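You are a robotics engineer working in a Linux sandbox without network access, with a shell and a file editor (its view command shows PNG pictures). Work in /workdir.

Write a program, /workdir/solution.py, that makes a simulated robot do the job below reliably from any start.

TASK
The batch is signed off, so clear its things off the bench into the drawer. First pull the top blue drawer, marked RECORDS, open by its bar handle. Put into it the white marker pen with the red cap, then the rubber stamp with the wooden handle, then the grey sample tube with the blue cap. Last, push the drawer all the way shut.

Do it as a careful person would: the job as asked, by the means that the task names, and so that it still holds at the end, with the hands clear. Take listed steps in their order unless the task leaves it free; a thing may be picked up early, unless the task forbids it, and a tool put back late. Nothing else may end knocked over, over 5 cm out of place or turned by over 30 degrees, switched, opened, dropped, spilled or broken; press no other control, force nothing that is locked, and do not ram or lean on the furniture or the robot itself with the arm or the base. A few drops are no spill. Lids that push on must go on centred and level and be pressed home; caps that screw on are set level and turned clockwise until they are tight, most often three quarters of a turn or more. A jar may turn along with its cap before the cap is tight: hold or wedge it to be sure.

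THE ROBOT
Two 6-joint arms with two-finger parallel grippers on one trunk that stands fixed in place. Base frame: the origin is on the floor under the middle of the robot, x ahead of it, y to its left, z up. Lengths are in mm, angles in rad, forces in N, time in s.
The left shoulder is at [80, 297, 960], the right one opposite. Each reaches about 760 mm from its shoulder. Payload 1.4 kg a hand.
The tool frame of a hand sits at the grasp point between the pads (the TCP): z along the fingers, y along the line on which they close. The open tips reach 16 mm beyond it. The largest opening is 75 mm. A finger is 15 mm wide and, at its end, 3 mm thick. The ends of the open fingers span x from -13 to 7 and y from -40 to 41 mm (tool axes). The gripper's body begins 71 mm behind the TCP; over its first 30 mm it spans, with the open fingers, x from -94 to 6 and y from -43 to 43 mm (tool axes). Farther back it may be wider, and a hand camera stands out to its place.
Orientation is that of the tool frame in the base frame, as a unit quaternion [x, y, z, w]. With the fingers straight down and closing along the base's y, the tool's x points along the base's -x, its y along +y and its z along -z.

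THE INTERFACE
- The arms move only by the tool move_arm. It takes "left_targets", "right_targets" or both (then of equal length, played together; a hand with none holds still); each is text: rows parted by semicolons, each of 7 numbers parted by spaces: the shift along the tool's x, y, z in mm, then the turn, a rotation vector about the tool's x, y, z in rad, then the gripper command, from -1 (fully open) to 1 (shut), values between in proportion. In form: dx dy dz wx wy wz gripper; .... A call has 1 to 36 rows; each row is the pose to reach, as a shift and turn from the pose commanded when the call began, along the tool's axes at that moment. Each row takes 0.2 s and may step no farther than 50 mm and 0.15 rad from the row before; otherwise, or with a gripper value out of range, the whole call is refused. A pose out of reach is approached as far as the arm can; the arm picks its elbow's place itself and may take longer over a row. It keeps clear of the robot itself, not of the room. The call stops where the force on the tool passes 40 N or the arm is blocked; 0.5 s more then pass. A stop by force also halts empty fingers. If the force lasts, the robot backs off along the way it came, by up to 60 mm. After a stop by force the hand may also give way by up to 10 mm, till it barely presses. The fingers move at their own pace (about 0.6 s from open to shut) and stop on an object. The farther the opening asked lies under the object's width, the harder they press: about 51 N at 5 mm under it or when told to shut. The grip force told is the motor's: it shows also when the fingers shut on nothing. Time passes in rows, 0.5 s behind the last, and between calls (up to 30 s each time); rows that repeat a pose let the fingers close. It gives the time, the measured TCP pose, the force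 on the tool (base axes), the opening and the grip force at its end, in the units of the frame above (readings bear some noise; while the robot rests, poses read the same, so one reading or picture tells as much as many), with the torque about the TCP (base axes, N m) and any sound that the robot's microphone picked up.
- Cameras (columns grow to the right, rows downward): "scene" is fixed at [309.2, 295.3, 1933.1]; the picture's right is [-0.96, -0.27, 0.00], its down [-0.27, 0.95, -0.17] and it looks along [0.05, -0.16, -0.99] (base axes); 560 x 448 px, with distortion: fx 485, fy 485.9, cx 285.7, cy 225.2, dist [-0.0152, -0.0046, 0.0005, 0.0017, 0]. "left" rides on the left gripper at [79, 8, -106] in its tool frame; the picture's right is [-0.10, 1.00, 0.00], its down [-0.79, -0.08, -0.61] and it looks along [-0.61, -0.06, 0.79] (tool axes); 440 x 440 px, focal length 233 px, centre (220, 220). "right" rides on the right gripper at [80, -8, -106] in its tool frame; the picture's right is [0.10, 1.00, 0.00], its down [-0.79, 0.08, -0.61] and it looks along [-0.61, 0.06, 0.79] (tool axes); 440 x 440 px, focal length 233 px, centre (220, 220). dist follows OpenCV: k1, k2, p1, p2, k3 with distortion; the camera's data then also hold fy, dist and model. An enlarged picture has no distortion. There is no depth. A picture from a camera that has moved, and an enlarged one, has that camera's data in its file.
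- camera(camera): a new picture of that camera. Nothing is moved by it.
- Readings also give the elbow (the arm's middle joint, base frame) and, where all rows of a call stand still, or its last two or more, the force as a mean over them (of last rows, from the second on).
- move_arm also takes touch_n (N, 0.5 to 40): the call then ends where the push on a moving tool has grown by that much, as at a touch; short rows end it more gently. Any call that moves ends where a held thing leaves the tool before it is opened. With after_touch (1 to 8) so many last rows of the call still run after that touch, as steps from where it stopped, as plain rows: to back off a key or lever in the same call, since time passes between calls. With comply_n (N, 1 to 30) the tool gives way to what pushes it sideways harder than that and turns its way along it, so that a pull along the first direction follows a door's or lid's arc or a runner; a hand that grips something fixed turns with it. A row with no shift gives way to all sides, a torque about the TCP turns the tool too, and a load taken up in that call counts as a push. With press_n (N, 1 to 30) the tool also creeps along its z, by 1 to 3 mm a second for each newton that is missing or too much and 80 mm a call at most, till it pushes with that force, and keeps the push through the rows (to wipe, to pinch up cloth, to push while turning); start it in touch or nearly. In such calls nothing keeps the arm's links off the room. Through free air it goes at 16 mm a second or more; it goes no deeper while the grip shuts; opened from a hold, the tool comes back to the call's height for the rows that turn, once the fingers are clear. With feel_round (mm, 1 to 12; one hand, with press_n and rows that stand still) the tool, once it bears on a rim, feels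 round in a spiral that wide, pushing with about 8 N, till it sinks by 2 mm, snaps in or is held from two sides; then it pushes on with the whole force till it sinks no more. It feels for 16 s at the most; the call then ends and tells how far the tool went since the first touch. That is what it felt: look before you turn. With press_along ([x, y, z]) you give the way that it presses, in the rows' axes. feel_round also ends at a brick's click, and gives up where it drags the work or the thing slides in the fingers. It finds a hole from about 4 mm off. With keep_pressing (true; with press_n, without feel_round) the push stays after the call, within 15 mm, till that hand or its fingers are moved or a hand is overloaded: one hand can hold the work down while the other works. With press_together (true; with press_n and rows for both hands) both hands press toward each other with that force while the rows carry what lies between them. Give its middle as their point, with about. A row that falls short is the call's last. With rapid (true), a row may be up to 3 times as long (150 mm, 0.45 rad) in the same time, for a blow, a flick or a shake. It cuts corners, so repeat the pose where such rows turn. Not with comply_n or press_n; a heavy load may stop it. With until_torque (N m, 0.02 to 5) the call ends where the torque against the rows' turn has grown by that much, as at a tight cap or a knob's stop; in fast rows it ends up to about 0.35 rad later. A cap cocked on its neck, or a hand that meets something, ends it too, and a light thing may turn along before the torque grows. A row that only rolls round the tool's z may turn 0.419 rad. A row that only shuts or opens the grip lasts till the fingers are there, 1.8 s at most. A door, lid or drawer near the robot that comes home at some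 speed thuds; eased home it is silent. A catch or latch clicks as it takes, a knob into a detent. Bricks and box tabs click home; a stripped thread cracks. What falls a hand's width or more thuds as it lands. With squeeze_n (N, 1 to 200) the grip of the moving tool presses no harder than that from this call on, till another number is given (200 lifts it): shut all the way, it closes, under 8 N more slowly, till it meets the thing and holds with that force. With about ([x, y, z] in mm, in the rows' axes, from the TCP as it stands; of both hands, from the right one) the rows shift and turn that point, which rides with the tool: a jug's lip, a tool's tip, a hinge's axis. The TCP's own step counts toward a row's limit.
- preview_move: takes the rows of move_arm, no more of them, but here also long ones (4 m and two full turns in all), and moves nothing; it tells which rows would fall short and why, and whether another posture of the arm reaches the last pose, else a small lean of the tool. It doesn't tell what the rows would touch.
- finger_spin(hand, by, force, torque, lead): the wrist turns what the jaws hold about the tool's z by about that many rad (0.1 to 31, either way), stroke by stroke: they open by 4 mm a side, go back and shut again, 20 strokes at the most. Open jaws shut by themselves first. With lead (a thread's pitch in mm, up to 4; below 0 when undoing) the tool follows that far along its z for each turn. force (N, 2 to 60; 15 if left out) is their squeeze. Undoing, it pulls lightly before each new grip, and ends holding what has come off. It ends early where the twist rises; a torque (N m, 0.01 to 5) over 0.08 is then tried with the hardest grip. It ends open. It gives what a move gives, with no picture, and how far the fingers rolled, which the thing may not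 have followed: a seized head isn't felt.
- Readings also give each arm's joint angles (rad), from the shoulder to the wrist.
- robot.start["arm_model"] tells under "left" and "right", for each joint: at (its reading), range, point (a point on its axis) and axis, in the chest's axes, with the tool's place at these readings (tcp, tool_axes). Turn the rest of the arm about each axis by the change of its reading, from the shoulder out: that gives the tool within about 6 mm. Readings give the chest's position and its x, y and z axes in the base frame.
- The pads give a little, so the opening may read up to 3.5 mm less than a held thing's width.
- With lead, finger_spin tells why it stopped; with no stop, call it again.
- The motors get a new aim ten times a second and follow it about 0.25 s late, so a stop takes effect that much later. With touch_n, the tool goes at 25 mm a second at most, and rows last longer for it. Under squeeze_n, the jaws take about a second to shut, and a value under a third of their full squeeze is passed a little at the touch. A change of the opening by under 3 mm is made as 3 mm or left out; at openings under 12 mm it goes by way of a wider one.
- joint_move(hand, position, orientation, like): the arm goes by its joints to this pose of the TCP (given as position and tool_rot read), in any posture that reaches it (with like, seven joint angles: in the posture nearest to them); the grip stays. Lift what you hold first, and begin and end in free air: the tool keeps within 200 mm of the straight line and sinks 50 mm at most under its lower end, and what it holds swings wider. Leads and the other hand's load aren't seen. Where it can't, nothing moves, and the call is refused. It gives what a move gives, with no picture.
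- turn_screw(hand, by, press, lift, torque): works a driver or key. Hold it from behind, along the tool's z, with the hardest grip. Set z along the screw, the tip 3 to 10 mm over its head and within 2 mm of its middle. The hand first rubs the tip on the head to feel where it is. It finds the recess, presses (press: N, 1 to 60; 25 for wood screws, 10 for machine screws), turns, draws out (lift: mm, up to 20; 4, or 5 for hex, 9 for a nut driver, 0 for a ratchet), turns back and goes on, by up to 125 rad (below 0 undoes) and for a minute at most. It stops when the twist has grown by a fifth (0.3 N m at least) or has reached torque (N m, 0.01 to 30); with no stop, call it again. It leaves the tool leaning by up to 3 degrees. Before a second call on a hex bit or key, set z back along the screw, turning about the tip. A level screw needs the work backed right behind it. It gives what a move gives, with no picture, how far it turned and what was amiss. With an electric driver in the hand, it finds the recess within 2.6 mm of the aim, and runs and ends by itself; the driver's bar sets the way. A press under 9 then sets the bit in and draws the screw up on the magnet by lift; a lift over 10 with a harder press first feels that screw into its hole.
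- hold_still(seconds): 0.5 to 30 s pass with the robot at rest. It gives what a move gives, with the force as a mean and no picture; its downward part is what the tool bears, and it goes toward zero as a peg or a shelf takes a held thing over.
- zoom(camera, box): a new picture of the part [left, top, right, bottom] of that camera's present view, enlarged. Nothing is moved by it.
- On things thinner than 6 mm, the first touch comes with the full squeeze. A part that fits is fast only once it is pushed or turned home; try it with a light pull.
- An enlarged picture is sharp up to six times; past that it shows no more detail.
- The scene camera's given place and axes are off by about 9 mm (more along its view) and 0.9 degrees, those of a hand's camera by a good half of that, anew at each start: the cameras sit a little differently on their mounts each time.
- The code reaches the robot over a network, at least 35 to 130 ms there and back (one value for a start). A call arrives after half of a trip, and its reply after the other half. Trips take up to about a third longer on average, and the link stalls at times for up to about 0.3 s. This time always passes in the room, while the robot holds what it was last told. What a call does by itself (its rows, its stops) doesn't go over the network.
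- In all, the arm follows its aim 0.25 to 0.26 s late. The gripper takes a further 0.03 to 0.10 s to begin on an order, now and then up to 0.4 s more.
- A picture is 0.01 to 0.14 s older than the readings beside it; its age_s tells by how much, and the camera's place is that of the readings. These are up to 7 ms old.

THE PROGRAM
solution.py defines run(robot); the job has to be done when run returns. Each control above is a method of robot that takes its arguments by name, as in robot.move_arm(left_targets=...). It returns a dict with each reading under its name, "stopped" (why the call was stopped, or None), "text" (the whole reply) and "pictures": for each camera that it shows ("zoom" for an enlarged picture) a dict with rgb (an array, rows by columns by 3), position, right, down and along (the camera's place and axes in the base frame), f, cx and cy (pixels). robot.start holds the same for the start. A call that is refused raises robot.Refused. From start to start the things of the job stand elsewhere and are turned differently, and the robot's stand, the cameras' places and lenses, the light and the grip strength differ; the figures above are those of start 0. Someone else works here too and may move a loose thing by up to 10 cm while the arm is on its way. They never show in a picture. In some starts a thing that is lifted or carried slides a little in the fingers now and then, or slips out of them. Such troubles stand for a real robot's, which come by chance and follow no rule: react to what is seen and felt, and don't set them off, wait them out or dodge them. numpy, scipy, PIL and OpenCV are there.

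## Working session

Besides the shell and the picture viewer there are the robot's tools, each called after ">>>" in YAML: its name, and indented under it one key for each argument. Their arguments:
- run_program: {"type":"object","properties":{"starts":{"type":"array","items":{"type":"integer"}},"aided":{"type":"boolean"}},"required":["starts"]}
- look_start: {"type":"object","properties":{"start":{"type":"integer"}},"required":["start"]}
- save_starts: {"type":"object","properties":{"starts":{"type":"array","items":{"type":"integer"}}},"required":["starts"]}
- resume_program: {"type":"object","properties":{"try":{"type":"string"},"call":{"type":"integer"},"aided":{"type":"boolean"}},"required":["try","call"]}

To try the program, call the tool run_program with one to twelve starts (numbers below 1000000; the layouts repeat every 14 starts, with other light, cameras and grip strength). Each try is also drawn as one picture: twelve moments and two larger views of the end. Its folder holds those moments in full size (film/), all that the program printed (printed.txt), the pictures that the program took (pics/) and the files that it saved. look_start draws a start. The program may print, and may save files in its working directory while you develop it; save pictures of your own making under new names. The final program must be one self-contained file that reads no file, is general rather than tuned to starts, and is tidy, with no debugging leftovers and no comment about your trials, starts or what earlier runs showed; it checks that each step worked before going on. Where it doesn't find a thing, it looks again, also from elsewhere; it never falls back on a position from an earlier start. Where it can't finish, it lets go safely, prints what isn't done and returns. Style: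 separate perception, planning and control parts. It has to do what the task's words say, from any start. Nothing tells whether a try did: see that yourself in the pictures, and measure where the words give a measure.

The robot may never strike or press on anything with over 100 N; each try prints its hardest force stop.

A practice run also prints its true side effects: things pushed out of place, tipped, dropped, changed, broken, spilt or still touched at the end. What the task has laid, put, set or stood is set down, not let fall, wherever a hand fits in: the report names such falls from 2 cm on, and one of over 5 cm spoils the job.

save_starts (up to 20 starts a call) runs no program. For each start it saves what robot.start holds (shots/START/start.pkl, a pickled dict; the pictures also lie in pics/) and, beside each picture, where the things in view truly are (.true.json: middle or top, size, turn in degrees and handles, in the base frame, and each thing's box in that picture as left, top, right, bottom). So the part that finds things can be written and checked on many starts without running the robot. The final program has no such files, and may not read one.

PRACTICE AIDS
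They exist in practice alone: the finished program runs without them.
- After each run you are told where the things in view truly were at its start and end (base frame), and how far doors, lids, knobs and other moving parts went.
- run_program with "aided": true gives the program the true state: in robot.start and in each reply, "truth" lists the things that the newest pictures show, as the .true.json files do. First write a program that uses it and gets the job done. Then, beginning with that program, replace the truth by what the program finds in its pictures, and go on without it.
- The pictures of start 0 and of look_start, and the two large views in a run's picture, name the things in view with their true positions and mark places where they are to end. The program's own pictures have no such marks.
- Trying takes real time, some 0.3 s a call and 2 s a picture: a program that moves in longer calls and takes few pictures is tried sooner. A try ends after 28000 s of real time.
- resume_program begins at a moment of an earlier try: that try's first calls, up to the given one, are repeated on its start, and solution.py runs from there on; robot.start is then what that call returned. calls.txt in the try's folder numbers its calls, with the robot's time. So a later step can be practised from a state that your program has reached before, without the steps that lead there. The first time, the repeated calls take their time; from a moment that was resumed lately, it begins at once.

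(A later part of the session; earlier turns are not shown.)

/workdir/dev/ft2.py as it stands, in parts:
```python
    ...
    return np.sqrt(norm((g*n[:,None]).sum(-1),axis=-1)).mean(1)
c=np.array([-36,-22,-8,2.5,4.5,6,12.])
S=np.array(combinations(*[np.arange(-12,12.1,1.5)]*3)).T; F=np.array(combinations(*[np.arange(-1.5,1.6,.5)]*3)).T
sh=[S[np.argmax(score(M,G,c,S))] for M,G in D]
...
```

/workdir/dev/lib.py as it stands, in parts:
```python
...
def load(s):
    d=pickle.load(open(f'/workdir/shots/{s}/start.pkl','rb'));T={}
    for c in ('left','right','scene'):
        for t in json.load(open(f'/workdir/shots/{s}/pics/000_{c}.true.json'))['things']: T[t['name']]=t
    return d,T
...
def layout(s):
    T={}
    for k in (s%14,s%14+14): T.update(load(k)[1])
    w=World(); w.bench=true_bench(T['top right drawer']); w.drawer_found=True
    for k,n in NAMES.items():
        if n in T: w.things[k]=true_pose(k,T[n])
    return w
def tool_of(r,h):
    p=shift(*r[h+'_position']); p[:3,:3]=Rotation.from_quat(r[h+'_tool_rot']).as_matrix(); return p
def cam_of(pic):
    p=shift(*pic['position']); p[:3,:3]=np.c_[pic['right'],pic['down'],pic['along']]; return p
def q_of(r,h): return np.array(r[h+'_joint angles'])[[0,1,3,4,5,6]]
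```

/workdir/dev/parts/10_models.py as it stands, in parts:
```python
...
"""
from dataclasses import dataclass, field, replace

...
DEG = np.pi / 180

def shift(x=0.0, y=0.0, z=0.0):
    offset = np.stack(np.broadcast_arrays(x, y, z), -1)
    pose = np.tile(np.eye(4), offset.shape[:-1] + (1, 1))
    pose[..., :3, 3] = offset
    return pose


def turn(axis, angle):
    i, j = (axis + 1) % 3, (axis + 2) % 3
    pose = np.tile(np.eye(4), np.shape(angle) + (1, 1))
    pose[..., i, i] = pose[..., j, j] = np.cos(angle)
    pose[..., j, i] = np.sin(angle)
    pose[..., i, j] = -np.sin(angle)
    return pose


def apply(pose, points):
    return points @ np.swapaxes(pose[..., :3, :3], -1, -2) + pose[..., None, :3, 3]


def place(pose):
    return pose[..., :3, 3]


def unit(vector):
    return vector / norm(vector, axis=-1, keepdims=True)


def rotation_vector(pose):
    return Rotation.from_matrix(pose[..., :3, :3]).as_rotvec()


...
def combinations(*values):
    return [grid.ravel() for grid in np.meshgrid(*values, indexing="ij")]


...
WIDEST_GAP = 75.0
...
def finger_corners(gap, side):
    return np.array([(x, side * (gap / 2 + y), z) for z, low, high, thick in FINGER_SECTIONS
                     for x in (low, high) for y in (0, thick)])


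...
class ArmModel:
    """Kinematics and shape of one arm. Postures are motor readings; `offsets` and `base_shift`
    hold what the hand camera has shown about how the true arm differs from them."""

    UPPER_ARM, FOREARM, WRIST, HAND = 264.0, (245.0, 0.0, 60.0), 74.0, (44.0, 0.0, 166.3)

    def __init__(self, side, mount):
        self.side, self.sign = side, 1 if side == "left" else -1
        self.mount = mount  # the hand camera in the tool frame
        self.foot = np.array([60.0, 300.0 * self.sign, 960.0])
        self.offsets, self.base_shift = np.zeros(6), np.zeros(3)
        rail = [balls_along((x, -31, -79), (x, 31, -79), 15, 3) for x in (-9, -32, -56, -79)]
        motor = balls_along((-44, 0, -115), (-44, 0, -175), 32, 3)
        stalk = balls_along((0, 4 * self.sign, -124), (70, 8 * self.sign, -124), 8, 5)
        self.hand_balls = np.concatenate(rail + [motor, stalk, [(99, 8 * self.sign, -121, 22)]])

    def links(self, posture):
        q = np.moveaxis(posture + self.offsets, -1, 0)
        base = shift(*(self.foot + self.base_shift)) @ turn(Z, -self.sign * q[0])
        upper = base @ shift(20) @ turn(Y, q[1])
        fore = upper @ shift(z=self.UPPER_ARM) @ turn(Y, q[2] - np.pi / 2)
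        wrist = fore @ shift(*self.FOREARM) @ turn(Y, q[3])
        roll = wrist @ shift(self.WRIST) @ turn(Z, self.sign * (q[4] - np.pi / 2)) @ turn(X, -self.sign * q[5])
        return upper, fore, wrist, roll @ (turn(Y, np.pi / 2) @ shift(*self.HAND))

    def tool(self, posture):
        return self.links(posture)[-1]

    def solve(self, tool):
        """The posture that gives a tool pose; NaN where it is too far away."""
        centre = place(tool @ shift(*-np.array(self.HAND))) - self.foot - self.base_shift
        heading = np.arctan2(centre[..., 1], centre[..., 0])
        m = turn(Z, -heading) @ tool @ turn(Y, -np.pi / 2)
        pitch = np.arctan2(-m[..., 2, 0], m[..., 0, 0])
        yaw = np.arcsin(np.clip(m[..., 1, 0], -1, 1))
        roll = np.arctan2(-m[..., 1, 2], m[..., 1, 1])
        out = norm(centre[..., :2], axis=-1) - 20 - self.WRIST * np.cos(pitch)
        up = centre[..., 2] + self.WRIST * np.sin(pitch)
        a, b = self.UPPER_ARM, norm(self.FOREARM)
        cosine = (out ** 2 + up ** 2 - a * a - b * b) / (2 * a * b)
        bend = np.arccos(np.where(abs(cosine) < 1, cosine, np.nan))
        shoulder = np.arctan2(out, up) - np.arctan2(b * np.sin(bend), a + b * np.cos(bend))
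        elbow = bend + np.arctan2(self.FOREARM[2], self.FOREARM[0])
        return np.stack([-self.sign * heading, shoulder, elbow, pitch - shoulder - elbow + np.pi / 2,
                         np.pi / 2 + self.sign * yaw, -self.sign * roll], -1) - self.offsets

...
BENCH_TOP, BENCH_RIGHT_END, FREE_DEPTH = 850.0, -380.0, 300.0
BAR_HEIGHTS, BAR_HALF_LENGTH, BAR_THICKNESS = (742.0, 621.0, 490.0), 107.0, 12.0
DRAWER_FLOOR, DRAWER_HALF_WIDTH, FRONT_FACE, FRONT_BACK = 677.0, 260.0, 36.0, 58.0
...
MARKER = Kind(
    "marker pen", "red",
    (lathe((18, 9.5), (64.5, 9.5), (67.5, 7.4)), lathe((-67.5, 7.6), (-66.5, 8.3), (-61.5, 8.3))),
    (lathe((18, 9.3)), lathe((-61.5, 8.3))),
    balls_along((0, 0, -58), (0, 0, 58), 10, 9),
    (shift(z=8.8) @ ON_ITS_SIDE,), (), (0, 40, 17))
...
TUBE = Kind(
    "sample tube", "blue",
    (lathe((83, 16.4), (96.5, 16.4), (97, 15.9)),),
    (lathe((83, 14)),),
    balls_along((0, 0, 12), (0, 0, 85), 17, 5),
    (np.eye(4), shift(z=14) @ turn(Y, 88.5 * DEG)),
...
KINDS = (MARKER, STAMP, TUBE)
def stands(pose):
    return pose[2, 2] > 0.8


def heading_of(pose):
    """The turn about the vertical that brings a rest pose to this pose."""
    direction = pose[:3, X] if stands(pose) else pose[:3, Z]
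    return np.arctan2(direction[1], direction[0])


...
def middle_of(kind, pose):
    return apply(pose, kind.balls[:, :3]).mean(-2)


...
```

```bash
cd /workdir; sed -i 's/37\.5/38.4/g; s/c=np.array(\[-36,-22,-8,2.5,4.5,6,12.\])/c=np.array([-32.5,-22,-9.5,1.5,4.5,7,12.])/; s/np.arange(-12,12.1,1.5)/np.arange(-15,15.1,1.5)/' dev/ft2.py; python3 dev/ft2.py | head -4
cat > dev/parts/20_perception.py <<'EOF'
# ======================================================================================
# Perception: the bench edge, the drawer's bars, the things and the hand's own fingertips
# ======================================================================================

# The outline of an open finger as the hand camera sees it, in the tool frame.
FINGER_OUTLINE = np.array([(-33, 38.4, -17), (-22, 38.4, 0), (-9.5, 38.4, 16), (5, 38.4, 16), (5, 40, 16),
                           (5, 43, 0), (5, 45.5, -12), (5, 50.5, -24)])
EDGE_NOISE = 3.0  # px; what all points of one outline together are trusted like, taken as 40 points


@dataclass(frozen=True, eq=False)
class Picture:
    """A picture without distortion. `camera` gives its pose for a vector of `doubts` unit-sized errors."""
    rgb: np.ndarray
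    focal: np.ndarray
    centre: np.ndarray
    camera: Callable
    doubts: int = 0
    covered: np.ndarray = False  # where the hand hides the room

    @classmethod
    def from_reply(cls, data):
        focal, centre = np.array([data["f"], data.get("fy", data["f"])]), np.array([data["cx"], data["cy"]]) - 0.5
        rgb = np.ascontiguousarray(data["rgb"])
        if data.get("dist") is not None:
            matrix = np.array([[focal[0], 0, centre[0]], [0, focal[1], centre[1]], [0, 0, 1]])
            rgb = cv2.undistort(rgb, matrix, np.array(data["dist"], float))
        pose = shift(*data["position"])
        pose[:3, :3] = Rotation.from_matrix(np.c_[data["right"], data["down"], data["along"]]).as_matrix()
        return cls(rgb, focal, centre, lambda errors: pose)

    @property
    def pose(self):
        return self.camera(np.zeros(self.doubts))

    def pixels(self, seen):
        """Where points given in the camera frame show."""
        return seen[..., :2] / np.maximum(seen[..., 2:], 5) * self.focal + self.centre

    def project(self, points):
        return self.pixels(apply(inv(self.pose), points))

    def rays(self, pixels):
        return np.c_[(pixels - self.centre) / self.focal, np.ones(len(pixels))]

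    def on_level(self, pixel, height):
        ray = self.pose[:3, :3] @ self.rays(np.array([pixel]))[0]
        return place(self.pose) + ray * (height - self.pose[2, 3]) / min(ray[2], -0.01)

    def sample(self, image, points, outside=0.0):
        where = self.project(points).astype(np.float32)
        return cv2.remap(image.astype(np.float32), where[..., 0], where[..., 1], cv2.INTER_LINEAR, borderValue=outside)

    def fill(self, pixel_sets):
        mask = np.zeros(self.rgb.shape[:2], np.uint8)
        for pixels in pixel_sets:
            hull = cv2.convexHull(np.clip(pixels, -2000, 2000).astype(np.float32))
            cv2.fillConvexPoly(mask, np.round(hull * 16).astype(np.int32), 1, shift=4)
        return mask > 0

    @cached_property
    def free(self):
        free = np.zeros(self.rgb.shape[:2], bool)
        free[3:-3, 3:-3] = True
        return free & ~np.asarray(self.covered)

    @cached_property
    def log_rgb(self):
        return np.log(cv2.GaussianBlur(self.rgb.astype(np.float32), (0, 0), 0.8) + 6)

    @cached_property
    def colours(self):
        """Masks by colour, from the ratios of red and blue to green, with the room's grey as the zero."""
        green = self.log_rgb[..., 1]
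        a, b = self.log_rgb[..., 0] - green, self.log_rgb[..., 2] - green
        grey = (abs(a) < 0.2) & (abs(b + 0.07) < 0.22) & (b - a < 0.17) & (green > np.percentile(green, 40))
        if grey.any():
            a, b = a - np.median(a[grey]), b - np.median(b[grey])
        return {"red": (a > 0.36) & (b > -0.45 * a),
                "wood": (a - b > 0.33) & (a > 0.1) & (-b > 0.55 * a) & (-b < 2.4 * a),
                "blue": (b - a > 0.42) & (b > 0.25),
                "cabinet": b - a > 0.24}


def grown(mask, by):
    return cv2.dilate(mask.astype(np.uint8), cv2.getStructuringElement(cv2.MORPH_ELLIPSE, (2 * by + 1,) * 2)) > 0


def edge_points(mask, free):
    """The points between pixels where a mask ends."""
    y1, x1 = np.nonzero((mask[:, 1:] != mask[:, :-1]) & free[:, 1:] & free[:, :-1])
    y2, x2 = np.nonzero((mask[1:] != mask[:-1]) & free[1:] & free[:-1])
    return np.r_[np.c_[x1 + 0.5, y1], np.c_[x2, y2 + 0.5]]


def softened(misfit, scale=1.0):
    """Residuals that grow only with the root of a large misfit."""
    return misfit / (1 + (misfit / scale) ** 2) ** 0.25


def weighted(misfit):
    return softened(misfit) * np.sqrt(40 / max(len(misfit), 40)) * 3 / EDGE_NOISE


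@dataclass(frozen=True)
class Fit:
    pose: np.ndarray
    errors: np.ndarray      # of the camera, in units of its doubts
    covariance: np.ndarray  # of these errors
    cost: float


def fit_level_pose(picture, residuals, guess, leash):
    """Slides and turns a pose on its level, and corrects the camera, till the residuals (a function of
    the pose in the camera frame) are least. `leash` tells how sure the guess is in x, y and heading."""
    n = picture.doubts
    frame = shift(*place(guess)) @ turn(Z, heading_of(guess))

    def pose_for(x):
        dx, dy, angle = x[n:] * leash
        return frame @ shift(dx, dy) @ turn(Z, angle) @ inv(frame) @ guess

    found = least_squares(lambda x: np.r_[x - 1, residuals(inv(picture.camera(x[:n] - 1)) @ pose_for(x - 1))],
                          np.ones(n + 3), method="lm", diff_step=1e-3, ftol=1e-3, max_nfev=25 * (n + 4))
    return Fit(pose_for(found.x - 1), found.x[:n] - 1, inv(found.jac.T @ found.jac)[:n, :n], found.cost)


def find_bench(picture):
    """The bench frame, up to a shift along the edge, from the longest step from dark floor to bright top."""
    along, out = np.arange(-900, 900, 6.0), np.arange(280, 900, 3.0)
    grid = np.stack(np.broadcast_arrays(out[:, None], along, BENCH_TOP), -1)
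    brightness = np.where(picture.free & picture.rgb.any(-1), picture.log_rgb[..., 1], np.nan)

    def best_line(heading):
        image = picture.sample(brightness, apply(turn(Z, heading), grid), np.nan)
        step = np.nan_to_num(np.clip(image[4:] - image[:-4], -0.3, 0.3)).sum(1)
        row = np.argmax(step)
        near = np.arange(max(row - 3, 0), min(row + 4, len(step)))
        return step[row], heading, np.average(out[near + 2], weights=np.maximum(step[near], 1e-6) ** 3)

    coarse = max(map(best_line, np.arange(-150, 150, 1.0) * DEG))[1]
    strength, heading, distance = max(map(best_line, coarse + np.arange(-1, 1, 0.1) * DEG))
    return turn(Z, heading) @ shift(distance) if strength > 10 else None


def outline_distance(pixels, points):
    """Signed distance of points from the convex outline round some pixels."""
    hull = pixels[cv2.convexHull(pixels.astype(np.float32), returnPoints=False)[:, 0]]
    side = np.roll(hull, -1, 0) - hull
    normal = side[:, ::-1] * (1, -1) / (norm(side, axis=1, keepdims=True) + 1e-9)
    return (points @ normal.T - np.sum(hull * normal, 1)).max(1)


def outline_misfit(picture, kind, edges, seen):
    """How far each edge point is from the outline of a thing's coloured parts, at a pose in the camera frame."""
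    misfit = np.min([outline_distance(picture.pixels(apply(seen, part)), edges) for part in kind.parts], 0)
    for rim in kind.rims:
        to_rim = outline_distance(picture.pixels(apply(seen, rim)), edges)
        misfit = np.where(abs(to_rim) < abs(misfit), to_rim, misfit)
    return misfit


def colour_patches(picture, kind):
    """The patches of a thing's colour, the largest first, with the holes from highlights filled."""
    mask = (picture.colours[kind.colour] & picture.free).astype(np.uint8)
    mask = cv2.morphologyEx(mask, cv2.MORPH_CLOSE, np.ones((3, 3), np.uint8))
    outlines = sorted(cv2.findContours(mask, cv2.RETR_EXTERNAL, cv2.CHAIN_APPROX_NONE)[0], key=cv2.contourArea)
    patches = [cv2.drawContours(np.zeros_like(mask), [outline], 0, 1, -1) > 0 for outline in outlines[:-25:-1]]
    return [(patch, np.argwhere(patch).mean(0)[::-1]) for patch in patches if patch.sum() >= 5]


def patch_guesses(picture, world, kind, patch, pixel):
    """The poses, on the bench or in the drawer, in which a thing might give this patch."""
    coloured = np.concatenate(kind.parts[:1] if kind is MARKER else kind.parts)
    slack = 70 if picture.doubts else 25
    for level, inset in ((BENCH_TOP, world.bench_inset), (DRAWER_FLOOR, world.drawer_inset)):
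        for rest in kind.rests if level == BENCH_TOP or world.opening else ():
            middle = apply(rest, coloured).mean(0)
            spot = picture.on_level(pixel, level + middle[2])
            poses = shift(*spot[:2], level) @ turn(Z, np.arange(24) * 15 * DEG) @ shift(*-middle[:2]) @ rest
            area = picture.fill(picture.project(apply(poses[0], part)) for part in kind.parts).sum()
            if inset(spot) > -slack and 0.3 < patch.sum() / max(area, 1) < 2.2:
                yield poses


def overlap(picture, kind, mask, seen):
    """How well a mask and the thing's coloured parts cover each other (0 to 1), where the picture is free."""
    parts = [picture.fill([picture.pixels(apply(seen, part))]) & picture.free for part in kind.parts]
    whole = sum(cv2.contourArea(cv2.convexHull(picture.pixels(apply(seen, p)).astype(np.float32))) for p in kind.parts)
    model = np.any(parts, 0)
    if sum(part.sum() for part in parts) < 0.45 * whole:
        return 0.0
    if any(part.sum() > 12 and (part & grown(mask, 1)).sum() < 0.25 * part.sum() for part in parts):
        return 0.0
    core = ~grown(~model, 1)
    wrong = (core & ~mask).sum() + (mask & ~grown(model, 1)).sum()
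    return 1 - wrong / max(core.sum(), 1)


def find_thing(picture, world, kind):
    """The best fit of a thing to the picture, or None."""
    patches = colour_patches(picture, kind)
    known, best, best_score = world.things.get(kind), None, -np.inf
    for patch, pixel in patches[:5]:
        trials = []
        for poses in patch_guesses(picture, world, kind, patch, pixel):
            size = np.ptp(picture.project(apply(poses, kind.balls[:, :3])), axis=(0, 1)).max()
            mask = np.any([other for other, there in patches if other is patch or (
                other.sum() < patch.sum() and norm(there - pixel) < 0.6 * size and kind is not TUBE)], 0)
            edges = edge_points(mask, picture.free)
            edges = edges[::len(edges) // 200 + 1]
            if len(edges) >= 20:
                costs = [np.mean(abs(outline_misfit(picture, kind, edges, s))) for s in inv(picture.pose) @ poses]
                if known is not None:
                    costs += 0.05 * norm(poses[:, :3, :3] - known[:3, :3], axis=(1, 2))
                trials.append((min(costs), poses[np.argmin(costs)], edges, mask))
        for _, guess, edges, mask in sorted(trials, key=lambda trial: trial[0])[:3]:
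            fit, quality = refine_thing(picture, kind, guess, edges, mask, known)
            score = quality - fit.cost / 200 + 0.05 * (known is not None and same_place(kind, fit.pose, known, 30))
            if quality > 0.8 and fit.cost < 60 and world.inset(middle_of(kind, fit.pose)) > -20 and score > best_score:
                best, best_score = fit, score
    return best


def refine_thing(picture, kind, guess, edges, mask, known):
    def fit_from(start, leash):
        return fit_level_pose(picture, lambda seen: weighted(outline_misfit(picture, kind, edges, seen)), start, leash)

    fit = fit_from(guess, (60, 60, 1.0))
    fitting = abs(outline_misfit(picture, kind, edges, inv(picture.camera(fit.errors)) @ fit.pose)) < 4
    if fitting.mean() < 0.6:
        return fit, 0.0
    edges = edges[fitting]
    fit = fit_from(fit.pose, (60, 60, 1.0))
    if picture.doubts and known is not None and same_place(kind, fit.pose, known, 70):
        unmoved = fit_from(shift(*place(known) - place(fit.pose)) @ fit.pose, (4, 4, 1.0))
        fit = unmoved if unmoved.cost < fit.cost + 6 else fit
    return fit, overlap(picture, kind, mask, inv(picture.camera(fit.errors)) @ fit.pose)


def same_place(kind, pose, other, within):
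    return norm(middle_of(kind, pose) - middle_of(kind, other)) < within and stands(pose) == stands(other)


class FingertipFinder:
    """Finds how far the hand camera sits from its given place, by the outline of the open fingers."""

    def __init__(self, mount):
        self.given = mount
        self.shifts = np.array(combinations(*[np.arange(-15, 15.1, 1.2)] * 3)).T
        self.evidence = np.zeros(len(self.shifts))
        corners = np.array([FINGER_OUTLINE * (1, side, 1) for side in (-1, 1)])
        self.points = np.linspace(corners[:, :-1], corners[:, 1:], 9)[1::2].reshape(-1, 3)
        self.tangents = np.tile(np.diff(corners, axis=1).reshape(-1, 3), (4, 1))

    def add(self, picture):
        """Takes in one more picture and gives the camera's mount."""
        to_camera = inv(self.given)
        tangent = unit(picture.pixels(apply(to_camera, self.points + 0.01 * self.tangents))
                       - picture.pixels(apply(to_camera, self.points)))
        where = picture.pixels(apply(to_camera, self.points - self.shifts[:, None])).astype(np.float32)
        by_x, by_y = (cv2.remap(slope, where[..., 0], where[..., 1], cv2.INTER_LINEAR)
                      for slope in np.gradient(picture.log_rgb, axis=(1, 0)))
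        self.evidence += np.sqrt(norm(by_x * tangent[:, 1:] - by_y * tangent[:, :1], axis=-1)).mean(1)
        weights = np.maximum(self.evidence / self.evidence.max() - 0.97, 0)
        weights[norm(self.shifts - self.shifts[np.argmax(self.evidence)], axis=1) > 4] = 0
        return shift(*np.average(self.shifts, 0, weights)) @ self.given


def hidden_by_hand(picture, mount, gap):
    finger = [np.r_[FINGER_OUTLINE + (0, gap / 2 - 37.5, 0), finger_corners(gap, 1)[-4:] + (0, 0, 0)]]
    finger = [finger[0][:7], np.r_[finger[0][[0, 6, 7]], finger[0][8:]]]
    body = np.array(combinations((-94, 8), (-52, 52), (-60, -95))).T
    parts = [part * (1, side, 1) for part in finger for side in (-1, 1)] + [body]
    covered = grown(picture.fill(picture.pixels(apply(inv(mount), part)) for part in parts), 5)
    covered[int(0.7 * len(covered)):] = True
    return covered


def find_bars(picture, bench, span):
    """Fits the bench frame to the drawers' bars: long grey ridges on blue, with no blue over the top one.
    The search covers `span` to either side of the frame's origin. Gives a Fit or None."""
    y, z = np.arange(-span - 200, span + 200, 3.0), np.arange(380, 990, 2.5)
    slopes = np.arange(-0.21, 0.22, 0.015)
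    pivot = np.clip(apply(inv(bench), place(picture.pose)[None])[0, 1], -span, span)
    blue_mask = np.where(picture.free, picture.colours["cabinet"], np.nan)

    def plane(slope):
        return apply(bench, np.stack(np.broadcast_arrays(0, y, z[:, None] + slope * (y - pivot)), -1))

    blue = np.array([picture.sample(blue_mask, plane(slope), np.nan) for slope in slopes])
    ridge = np.nan_to_num(np.minimum(np.roll(blue, 6, 1), np.roll(blue, -6, 1)) - blue).clip(0)
    length = uniform_filter1d(ridge, 64, axis=2, mode="constant")
    over = uniform_filter1d(uniform_filter1d(np.nan_to_num(blue), 64, axis=2), 16, axis=1)
    merit = length - 2 * np.roll(over, -48, 1) - abs(z - BAR_HEIGHTS[0])[:, None] / 600
    merit[:, abs(z - BAR_HEIGHTS[0]) > 95] = -1
    merit[:, :, abs(y) > span + 60] = -1
    tilt, row, column = np.unravel_index(np.argmax(merit), merit.shape)
    if merit[tilt, row, column] < 0.22:
        return None

    edges = edge_points(picture.colours["cabinet"], picture.free)
    rays = picture.rays(edges)
    to_bench = inv(bench) @ picture.pose
    hits = plane_hits(to_bench, rays)
    sides, ends = [], []
    for height in BAR_HEIGHTS[:2]:
        rows = np.flatnonzero(abs(z - z[row] - height + BAR_HEIGHTS[0]) < (1 if height == BAR_HEIGHTS[0] else 35))
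        t, r = np.unravel_index(np.argmax(length[:, rows, column]), (len(slopes), len(rows)))
        if length[t, rows[r], column] < 0.22:
            continue
        line = np.nan_to_num(blue[t, rows[r]], nan=-1)
        first, last = longest_run(uniform_filter1d(ridge[t, rows[r]], 9) > 0.3, line)
        above = hits[:, 2] - z[rows[r]] - slopes[t] * (hits[:, 1] - pivot)
        own = np.flatnonzero((abs(above) < 15) & (hits[:, 1] > y[first] + 15) & (hits[:, 1] < y[last] - 15))
        own = own[::len(own) // 100 + 1]
        sides.append(np.c_[rays[own], np.full(len(own), height), np.sign(above[own])])
        for end, way in ((first, -1), (last, 1)):
            beyond = line[np.clip(end + way * np.arange(2, 9), 0, len(y) - 1)]
            if beyond.min() >= 0 and beyond.mean() > 0.7:
                ends.append((*picture.rays(picture.project(plane(slopes[t])[None, rows[r], end]))[0], way))
    return fit_bars(picture, bench, np.concatenate(sides), np.reshape(ends, (-1, 4)), span)


def plane_hits(camera, rays):
    """Where rays of a camera, posed in the bench frame, meet the plane of the bars."""
    ways = rays @ camera[:3, :3].T
    return place(camera) - ways * camera[0, 3] / np.maximum(ways[:, :1], 1e-3)


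def longest_run(ridge, blue):
    """The first and last index of the longest stretch of ridge, carried on for as long as it is not blue."""
    bounds = np.flatnonzero(np.diff(np.r_[0, ridge, 0])).reshape(-1, 2)
    middle = int(bounds[np.argmax(np.diff(bounds))].mean()) if len(bounds) else 0
    stops = np.flatnonzero((uniform_filter1d(blue.clip(0), 3) > 0.6) | (blue < 0))
    return stops[stops < middle].max(initial=-1) + 1, stops[stops > middle].min(initial=len(blue)) - 1


def fit_bars(picture, bench, sides, ends, span):
    """`sides` holds rays that graze a bar, with its height and the side; `ends` rays to a bar's end, with the way."""
    def side_misfit(seen):
        camera = inv(seen)
        ways = sides[:, :3] @ camera[:3, :3].T
        to_bar = np.c_[np.full(len(sides), -camera[0, 3]), sides[:, 3] - camera[2, 3]]
        passing = (to_bar[:, 0] * ways[:, 2] - to_bar[:, 1] * ways[:, 0]) / norm(ways[:, ::2], axis=1)
        return (passing - sides[:, 4] * BAR_THICKNESS / 2) / norm(to_bar, axis=1) * picture.focal[0]

    def residuals(seen):
        end_misfit = plane_hits(inv(seen), ends[:, :3])[:, 1] - ends[:, 3] * BAR_HALF_LENGTH
        return np.r_[weighted(side_misfit(seen)), softened(end_misfit / 5)]

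    searching = span > 100
    if len(sides) < 30 or (searching and len(set(ends[:, 3])) < 2):
        return None
    fit = fit_level_pose(picture, residuals, bench, (4, span, 0.012) if searching else (1, 6, 0.004))
    misfit = side_misfit(inv(picture.camera(fit.errors)) @ fit.pose)
    return fit if np.median(abs(misfit)) < 1.0 and fit.errors @ fit.errors < 40 else None


EOF
sed -i 's/^from dataclasses import dataclass, field, replace/from dataclasses import dataclass, field, replace\nfrom functools import cached_property\nfrom typing import Callable/' dev/parts/10_models.py
cat > dev/tb.py <<'EOF'
exec(open('/workdir/dev/lib.py').read())
for s in range(34):
    d,T=load(s); w=layout(s); t0=time.time(); P=Picture.from_reply(d['pictures']['scene']); b=find_bench(P)
    e=inv(b)@w.bench
    print(s,'dx %.0f dh %.1f'%(e[0,3],np.degrees(np.arctan2(e[1,0],e[0,0]))),'%.1fs'%(time.time()-t0),end=' | ')
EOF
python3 dev/tb.py
```

```text
[-33.  -22.   -9.5   2.    4.5   7.   12. ] 0.5458150675735073 [-0.29 -0.51  0.14] [4.65 3.37 5.61]
[-33.  -22.   -9.5   0.    2.5   5.   10. ] nan [-0.26 -0.51  0.17] [4.69 3.38 5.64]
[-35.  -24.  -11.5  -2.    1.5   7.   11. ] 0.28521267667290845 [-1.76 -2.01 -1.33] [4.69 3.38 5.64]
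[-33.  -23.  -10.5  -1.    3.5   6.5  11.5] 0.4755598780493383 [-0.98 -0.57  0.09] [4.76 3.38 5.65]
0 dx -19 dh 0.6 1.1s | 1 dx 11 dh 0.5 1.1s | 2 dx 2 dh -1.0 1.1s | 3 dx -7 dh -0.2 1.1s | 4 dx -8 dh -1.1 1.0s | 5 dx -7 dh 0.9 1.0s | 6 dx 3 dh 0.9 1.0s | 7 dx -9 dh -0.3 1.1s | 8 dx -5 dh -0.4 1.1s | 9 dx -11 dh -1.6 1.0s | 10 dx 0 dh 0.7 1.0s | 11 dx 5 dh 0.2 1.0s | 12 dx 14 dh 0.9 1.1s | 13 dx 1 dh 0.4 1.1s | 14 dx 8 dh -0.0 1.1s | 15 dx 12 dh 1.0 1.1s | 16 dx 4 dh 0.9 1.1s | 17 dx 33 dh 1.1 1.2s | 18 dx 6 dh 0.4 1.0s | 19 dx 2 dh 0.4 1.1s | 20 dx 18 dh -0.7 1.1s | 21 dx 17 dh -0.8 1.1s | 22 dx -7 dh 0.1 1.2s | 23 dx 23 dh 0.2 1.1s | 24 dx -9 dh -0.4 1.2s | 25 dx 24 dh 0.8 1.1s | 26 dx 4 dh 1.8 1.1s | 27 dx 6 dh -0.1 1.1s | 28 dx 8 dh -0.6 1.1s | 29 dx 14 dh 0.6 1.1s | 30 dx 31 dh 0.9 1.5s | 31 dx -11 dh 0.1 1.5s | 32 dx 1 dh 0.1 1.1s | 33 dx -5 dh -0.6 1.2s | /workdir/dev/parts/10_models.py:51: RuntimeWarning: invalid value encountered in divide
  return vector / norm(vector, axis=-1, keepdims=True)
```

```bash
cd /workdir; python3 - <<'EOF'
p='/workdir/dev/parts/10_models.py'
s=open(p).read()
s=s.replace('''    """Kinematics and shape of one arm. Postures are motor readings; `offsets` and `base_shift`
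    hold what the hand camera has shown about how the true arm differs from them."""''','''    """Kinematics and shape of one arm. Postures are motor readings; `errors` holds what the hand camera
    has shown about how the true arm differs from them: six joint offsets and a shift of the foot."""''')
s=s.replace("        self.offsets, self.base_shift = np.zeros(6), np.zeros(3)\n","        self.errors = np.zeros(9)\n")
s=s.replace("""    def links(self, posture):
        q = np.moveaxis(posture + self.offsets, -1, 0)
        base = shift(*(self.foot + self.base_shift)) @ turn(Z, -self.sign * q[0])""","""    def links(self, posture, errors=None):
        errors = self.errors if errors is None else errors
        q = np.moveaxis(posture + errors[:6], -1, 0)
        base = shift(*(self.foot + errors[6:])) @ turn(Z, -self.sign * q[0])""")
s=s.replace("""    def tool(self, posture):
        return self.links(posture)[-1]""","""    def tool(self, posture, errors=None):
        return self.links(posture, errors)[-1]""")
s=s.replace("- self.foot - self.base_shift","- self.foot - self.errors[6:]").replace("-1) - self.offsets","-1) - self.errors[:6]")
s=s.replace("""    offset = np.stack(np.broadcast_arrays(x, y, z), -1)
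    pose = np.tile(np.eye(4), offset.shape[:-1] + (1, 1))
    pose[..., :3, 3] = offset
    return pose""","""    pose = identity(np.broadcast(x, y, z).shape)
    pose[..., 0, 3], pose[..., 1, 3], pose[..., 2, 3] = x, y, z
    return pose""")
s=s.replace("    pose = np.tile(np.eye(4), np.shape(angle) + (1, 1))\n","    pose = identity(np.shape(angle))\n")
s=s.replace("def shift(x=0.0","def identity(shape):\n    return np.zeros(shape + (4, 4)) + np.eye(4)\n\n\ndef shift(x=0.0")
open(p,'w').write(s)
p='/workdir/dev/parts/20_perception.py'
s=open(p).read()
a=s.index("def hidden_by_hand"); b=s.index("def find_bars")
s=s[:a]+'''def hidden_by_hand(picture, mount, gap):
    outline = FINGER_OUTLINE + (0, (gap - WIDEST_GAP) / 2, 0)
    tip, root = outline[:7], np.r_[outline[[0, 6, 7]], finger_corners(gap, 1)[-4:]]
    body = np.array(combinations((-94, 8), (-52, 52), (-60, -95))).T
    parts = [part * (1, side, 1) for part in (tip, root) for side in (-1, 1)] + [body]
    covered = grown(picture.fill(picture.pixels(apply(inv(mount), part)) for part in parts), 5)
    covered[int(0.7 * len(covered)):] = True
    return covered


class HandCamera:
    """Prepares an arm's pictures and keeps the arm's model true to them, as a Kalman filter does."""

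    FIRST_DOUBT = np.r_[np.array([2.0, 2.5, 3.0, 4.0, 2.5, 2.5]) * DEG, 12, 12, 5]

    def __init__(self, arm):
        self.arm = arm
        self.fingertips = FingertipFinder(arm.mount)
        self.root = np.diag(self.FIRST_DOUBT)
        self.posture = None

    def picture(self, data, posture, gap):
        picture = Picture.from_reply(data)
        if gap > WIDEST_GAP - 2:
            self.arm.mount = self.fingertips.add(picture)
        moved = 0.0 if self.posture is None else min(norm(posture - self.posture), 2.0)
        drift = self.FIRST_DOUBT * (0.05 + 0.2 * moved)
        self.root = np.linalg.cholesky(self.root @ self.root.T + np.diag(drift ** 2))
        self.posture = posture
        return replace(picture, camera=self.pose, doubts=9, covered=hidden_by_hand(picture, self.arm.mount, gap))

    def pose(self, errors):
        return self.arm.tool(self.posture, self.arm.errors + self.root @ errors) @ self.arm.mount

    def learn(self, fit):
        self.arm.errors = self.arm.errors + self.root @ fit.errors
        self.root = self.root @ np.linalg.cholesky(fit.covariance)


'''+s[b:]
open(p,'w').write(s)
EOF
cat >> dev/lib.py <<'EOF'
def draw(im,P,kind,pose,c=(0,255,0)):
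    for part in kind.parts: cv2.polylines(im,[(cv2.convexHull(P.project(apply(pose,part)).astype(np.float32))*16).astype(np.int32)],True,c,1,cv2.LINE_AA,4)
def outline_free(im,P): im[grown(P.free,1)&~P.free]=(255,255,0)
EOF
cat > dev/tt.py <<'EOF'
exec(open('/workdir/dev/lib.py').read())
s=int(sys.argv[1]); T,log=pickle.load(open(f'runs/007_start{s}/log.pkl','rb'))
w=layout(s); true=dict(w.things); d,_=load(s)
arm=ArmModel('left',inv(tool_of(d,'left'))@cam_of(d['pictures']['left'])); cam=HandCamera(arm); ims=[]; m0=arm.mount
for r,pic in log:
    t0=time.time(); q=q_of(r,'left'); P=cam.picture(pic,q,r['left_finger_gap']); im=P.rgb.copy(); o=''; before=arm.tool(q)
    for k in KINDS:
        f=find_thing(P,w,k)
        if f:
            cam.learn(f); w.things[k]=f.pose; draw(im,P,k,f.pose)
            o+=' %s c%.0f e%.1f %s'%(k.name[:3],f.cost,f.errors@f.errors,(place(f.pose)-place(true[k])).round().astype(int))
    dd=inv(before)@arm.tool(q)
    print('%.1fs'%(time.time()-t0),'jump %.1fmm %.1fd'%(norm(place(dd)),norm(rotation_vector(dd))/DEG),o)
    outline_free(im,P); ims.append(im[:310])
print(arm.errors[:6]/DEG,arm.errors[6:],place(arm.mount)-place(m0))
grid(ims,6,gamma=.8,scale=.75)
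EOF
python3 dev/tt.py 4
```

```text
1.1s jump 25.3mm 4.9d  mar c3 e2.9 [0 1 0] rub c9 e2.8 [ 2 -2  0] sam c2 e0.2 [ 0 -2  0]
0.9s jump 7.4mm 1.6d  mar c5 e2.8 [-1  1  0] rub c11 e3.5 [ 0 -4  0] sam c2 e0.0 [ 0 -1  0]
0.8s jump 2.2mm 0.3d  mar c4 e0.1 [0 0 0] rub c24 e0.2 [21 28 31] sam c2 e0.2 [ 0 -1  0]
1.4s jump 3.7mm 1.3d  mar c7 e1.1 [ 14 -14   0] sam c6 e5.1 [ 2 -5  0]
1.7s jump 6.2mm 0.5d  mar c4 e1.0 [ 13 -15   0] rub c11 e0.5 [ 13 -17   0] sam c6 e3.9 [  7 -11   0]
1.1s jump 10.9mm 1.5d  mar c5 e3.0 [ 12 -13   0] rub c8 e3.2 [ 11 -16   0] sam c3 e0.2 [  9 -13   0]
1.3s jump 5.4mm 0.5d  mar c7 e0.8 [ 13 -11   0] rub c22 e0.5 [38 19 31] sam c2 e0.2 [ 10 -12   0]
1.2s jump 7.9mm 1.0d  mar c5 e2.1 [ 12 -13   0] sam c2 e1.5 [  9 -13   0]
0.9s jump 7.4mm 1.0d  mar c4 e1.4 [ 13 -15   0] rub c10 e0.2 [ 15 -15   0] sam c2 e0.3 [ 12 -14   0]
0.7s jump 13.7mm 1.4d  mar c5 e2.6 [ 13 -13   0] rub c6 e2.7 [ 13 -14   0] sam c3 e0.3 [ 12 -13   0]
0.6s jump 1.4mm 0.4d  mar c5 e0.8 [ 13 -15   0] rub c5 e0.5 [ 12 -14   0] sam c4 e2.5 [ 12 -13   0]
0.9s jump 1.8mm 0.7d  mar c7 e0.7 [ 14 -13   0] rub c9 e0.7 [ 11 -15   0] sam c2 e0.0 [ 11 -13   0]
1.0s jump 6.9mm 1.2d  rub c7 e0.9 [ 11 -15   0] sam c2 e0.2 [ 11 -14   0]
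0.8s jump 5.5mm 1.2d  mar c6 e0.7 [ 14 -12   0] sam c2 e0.2 [ 12 -14   0]
0.9s jump 7.0mm 1.3d  rub c7 e1.3 [ 11 -15   0] sam c3 e1.2 [ 12 -15   0]
0.7s jump 10.0mm 1.0d  mar c14 e2.3 [ 13 -14   0] rub c9 e2.2 [ 11 -14   0] sam c3 e0.9 [ 12 -14   0]
0.8s jump 6.8mm 0.7d  mar c5 e1.1 [ 13 -13   0] sam c2 e0.8 [ 13 -13   0]
1.0s jump 8.2mm 1.4d  rub c6 e0.4 [ 11 -15   0] sam c2 e0.6 [ 12 -15   0]
0.9s jump 7.6mm 1.0d  rub c9 e0.6 [ 11 -14   0] sam c2 e0.2 [ 12 -14   0]
1.1s jump 3.7mm 0.8d  mar c5 e0.6 [ 13 -15   0] sam c2 e0.0 [ 15 -14   0]
0.8s jump 3.4mm 0.8d  mar c5 e0.3 [ 14 -15   0] rub c12 e0.5 [ 13 -13   0] sam c2 e0.2 [ 16 -14   0]
0.8s jump 3.7mm 1.2d  mar c7 e0.6 [ 16 -15   0] rub c6 e1.4 [ 13 -13   0] sam c2 e0.2 [ 17 -14   0]
0.9s jump 7.3mm 1.1d  mar c5 e1.8 [ 15 -16   0] rub c8 e0.9 [ 14 -12   0] sam c5 e1.6 [ 16 -14   0]
0.7s jump 5.4mm 0.2d  mar c3 e1.1 [ 15 -13   0] rub c6 e1.4 [ 15 -12   0] sam c3 e0.1 [ 16 -13   0]
[ 0.28  0.44 -1.09 -2.33 -0.51  6.6 ] [  0.2  -10.99   2.5 ] [-7.8  -3.   -1.13]
```

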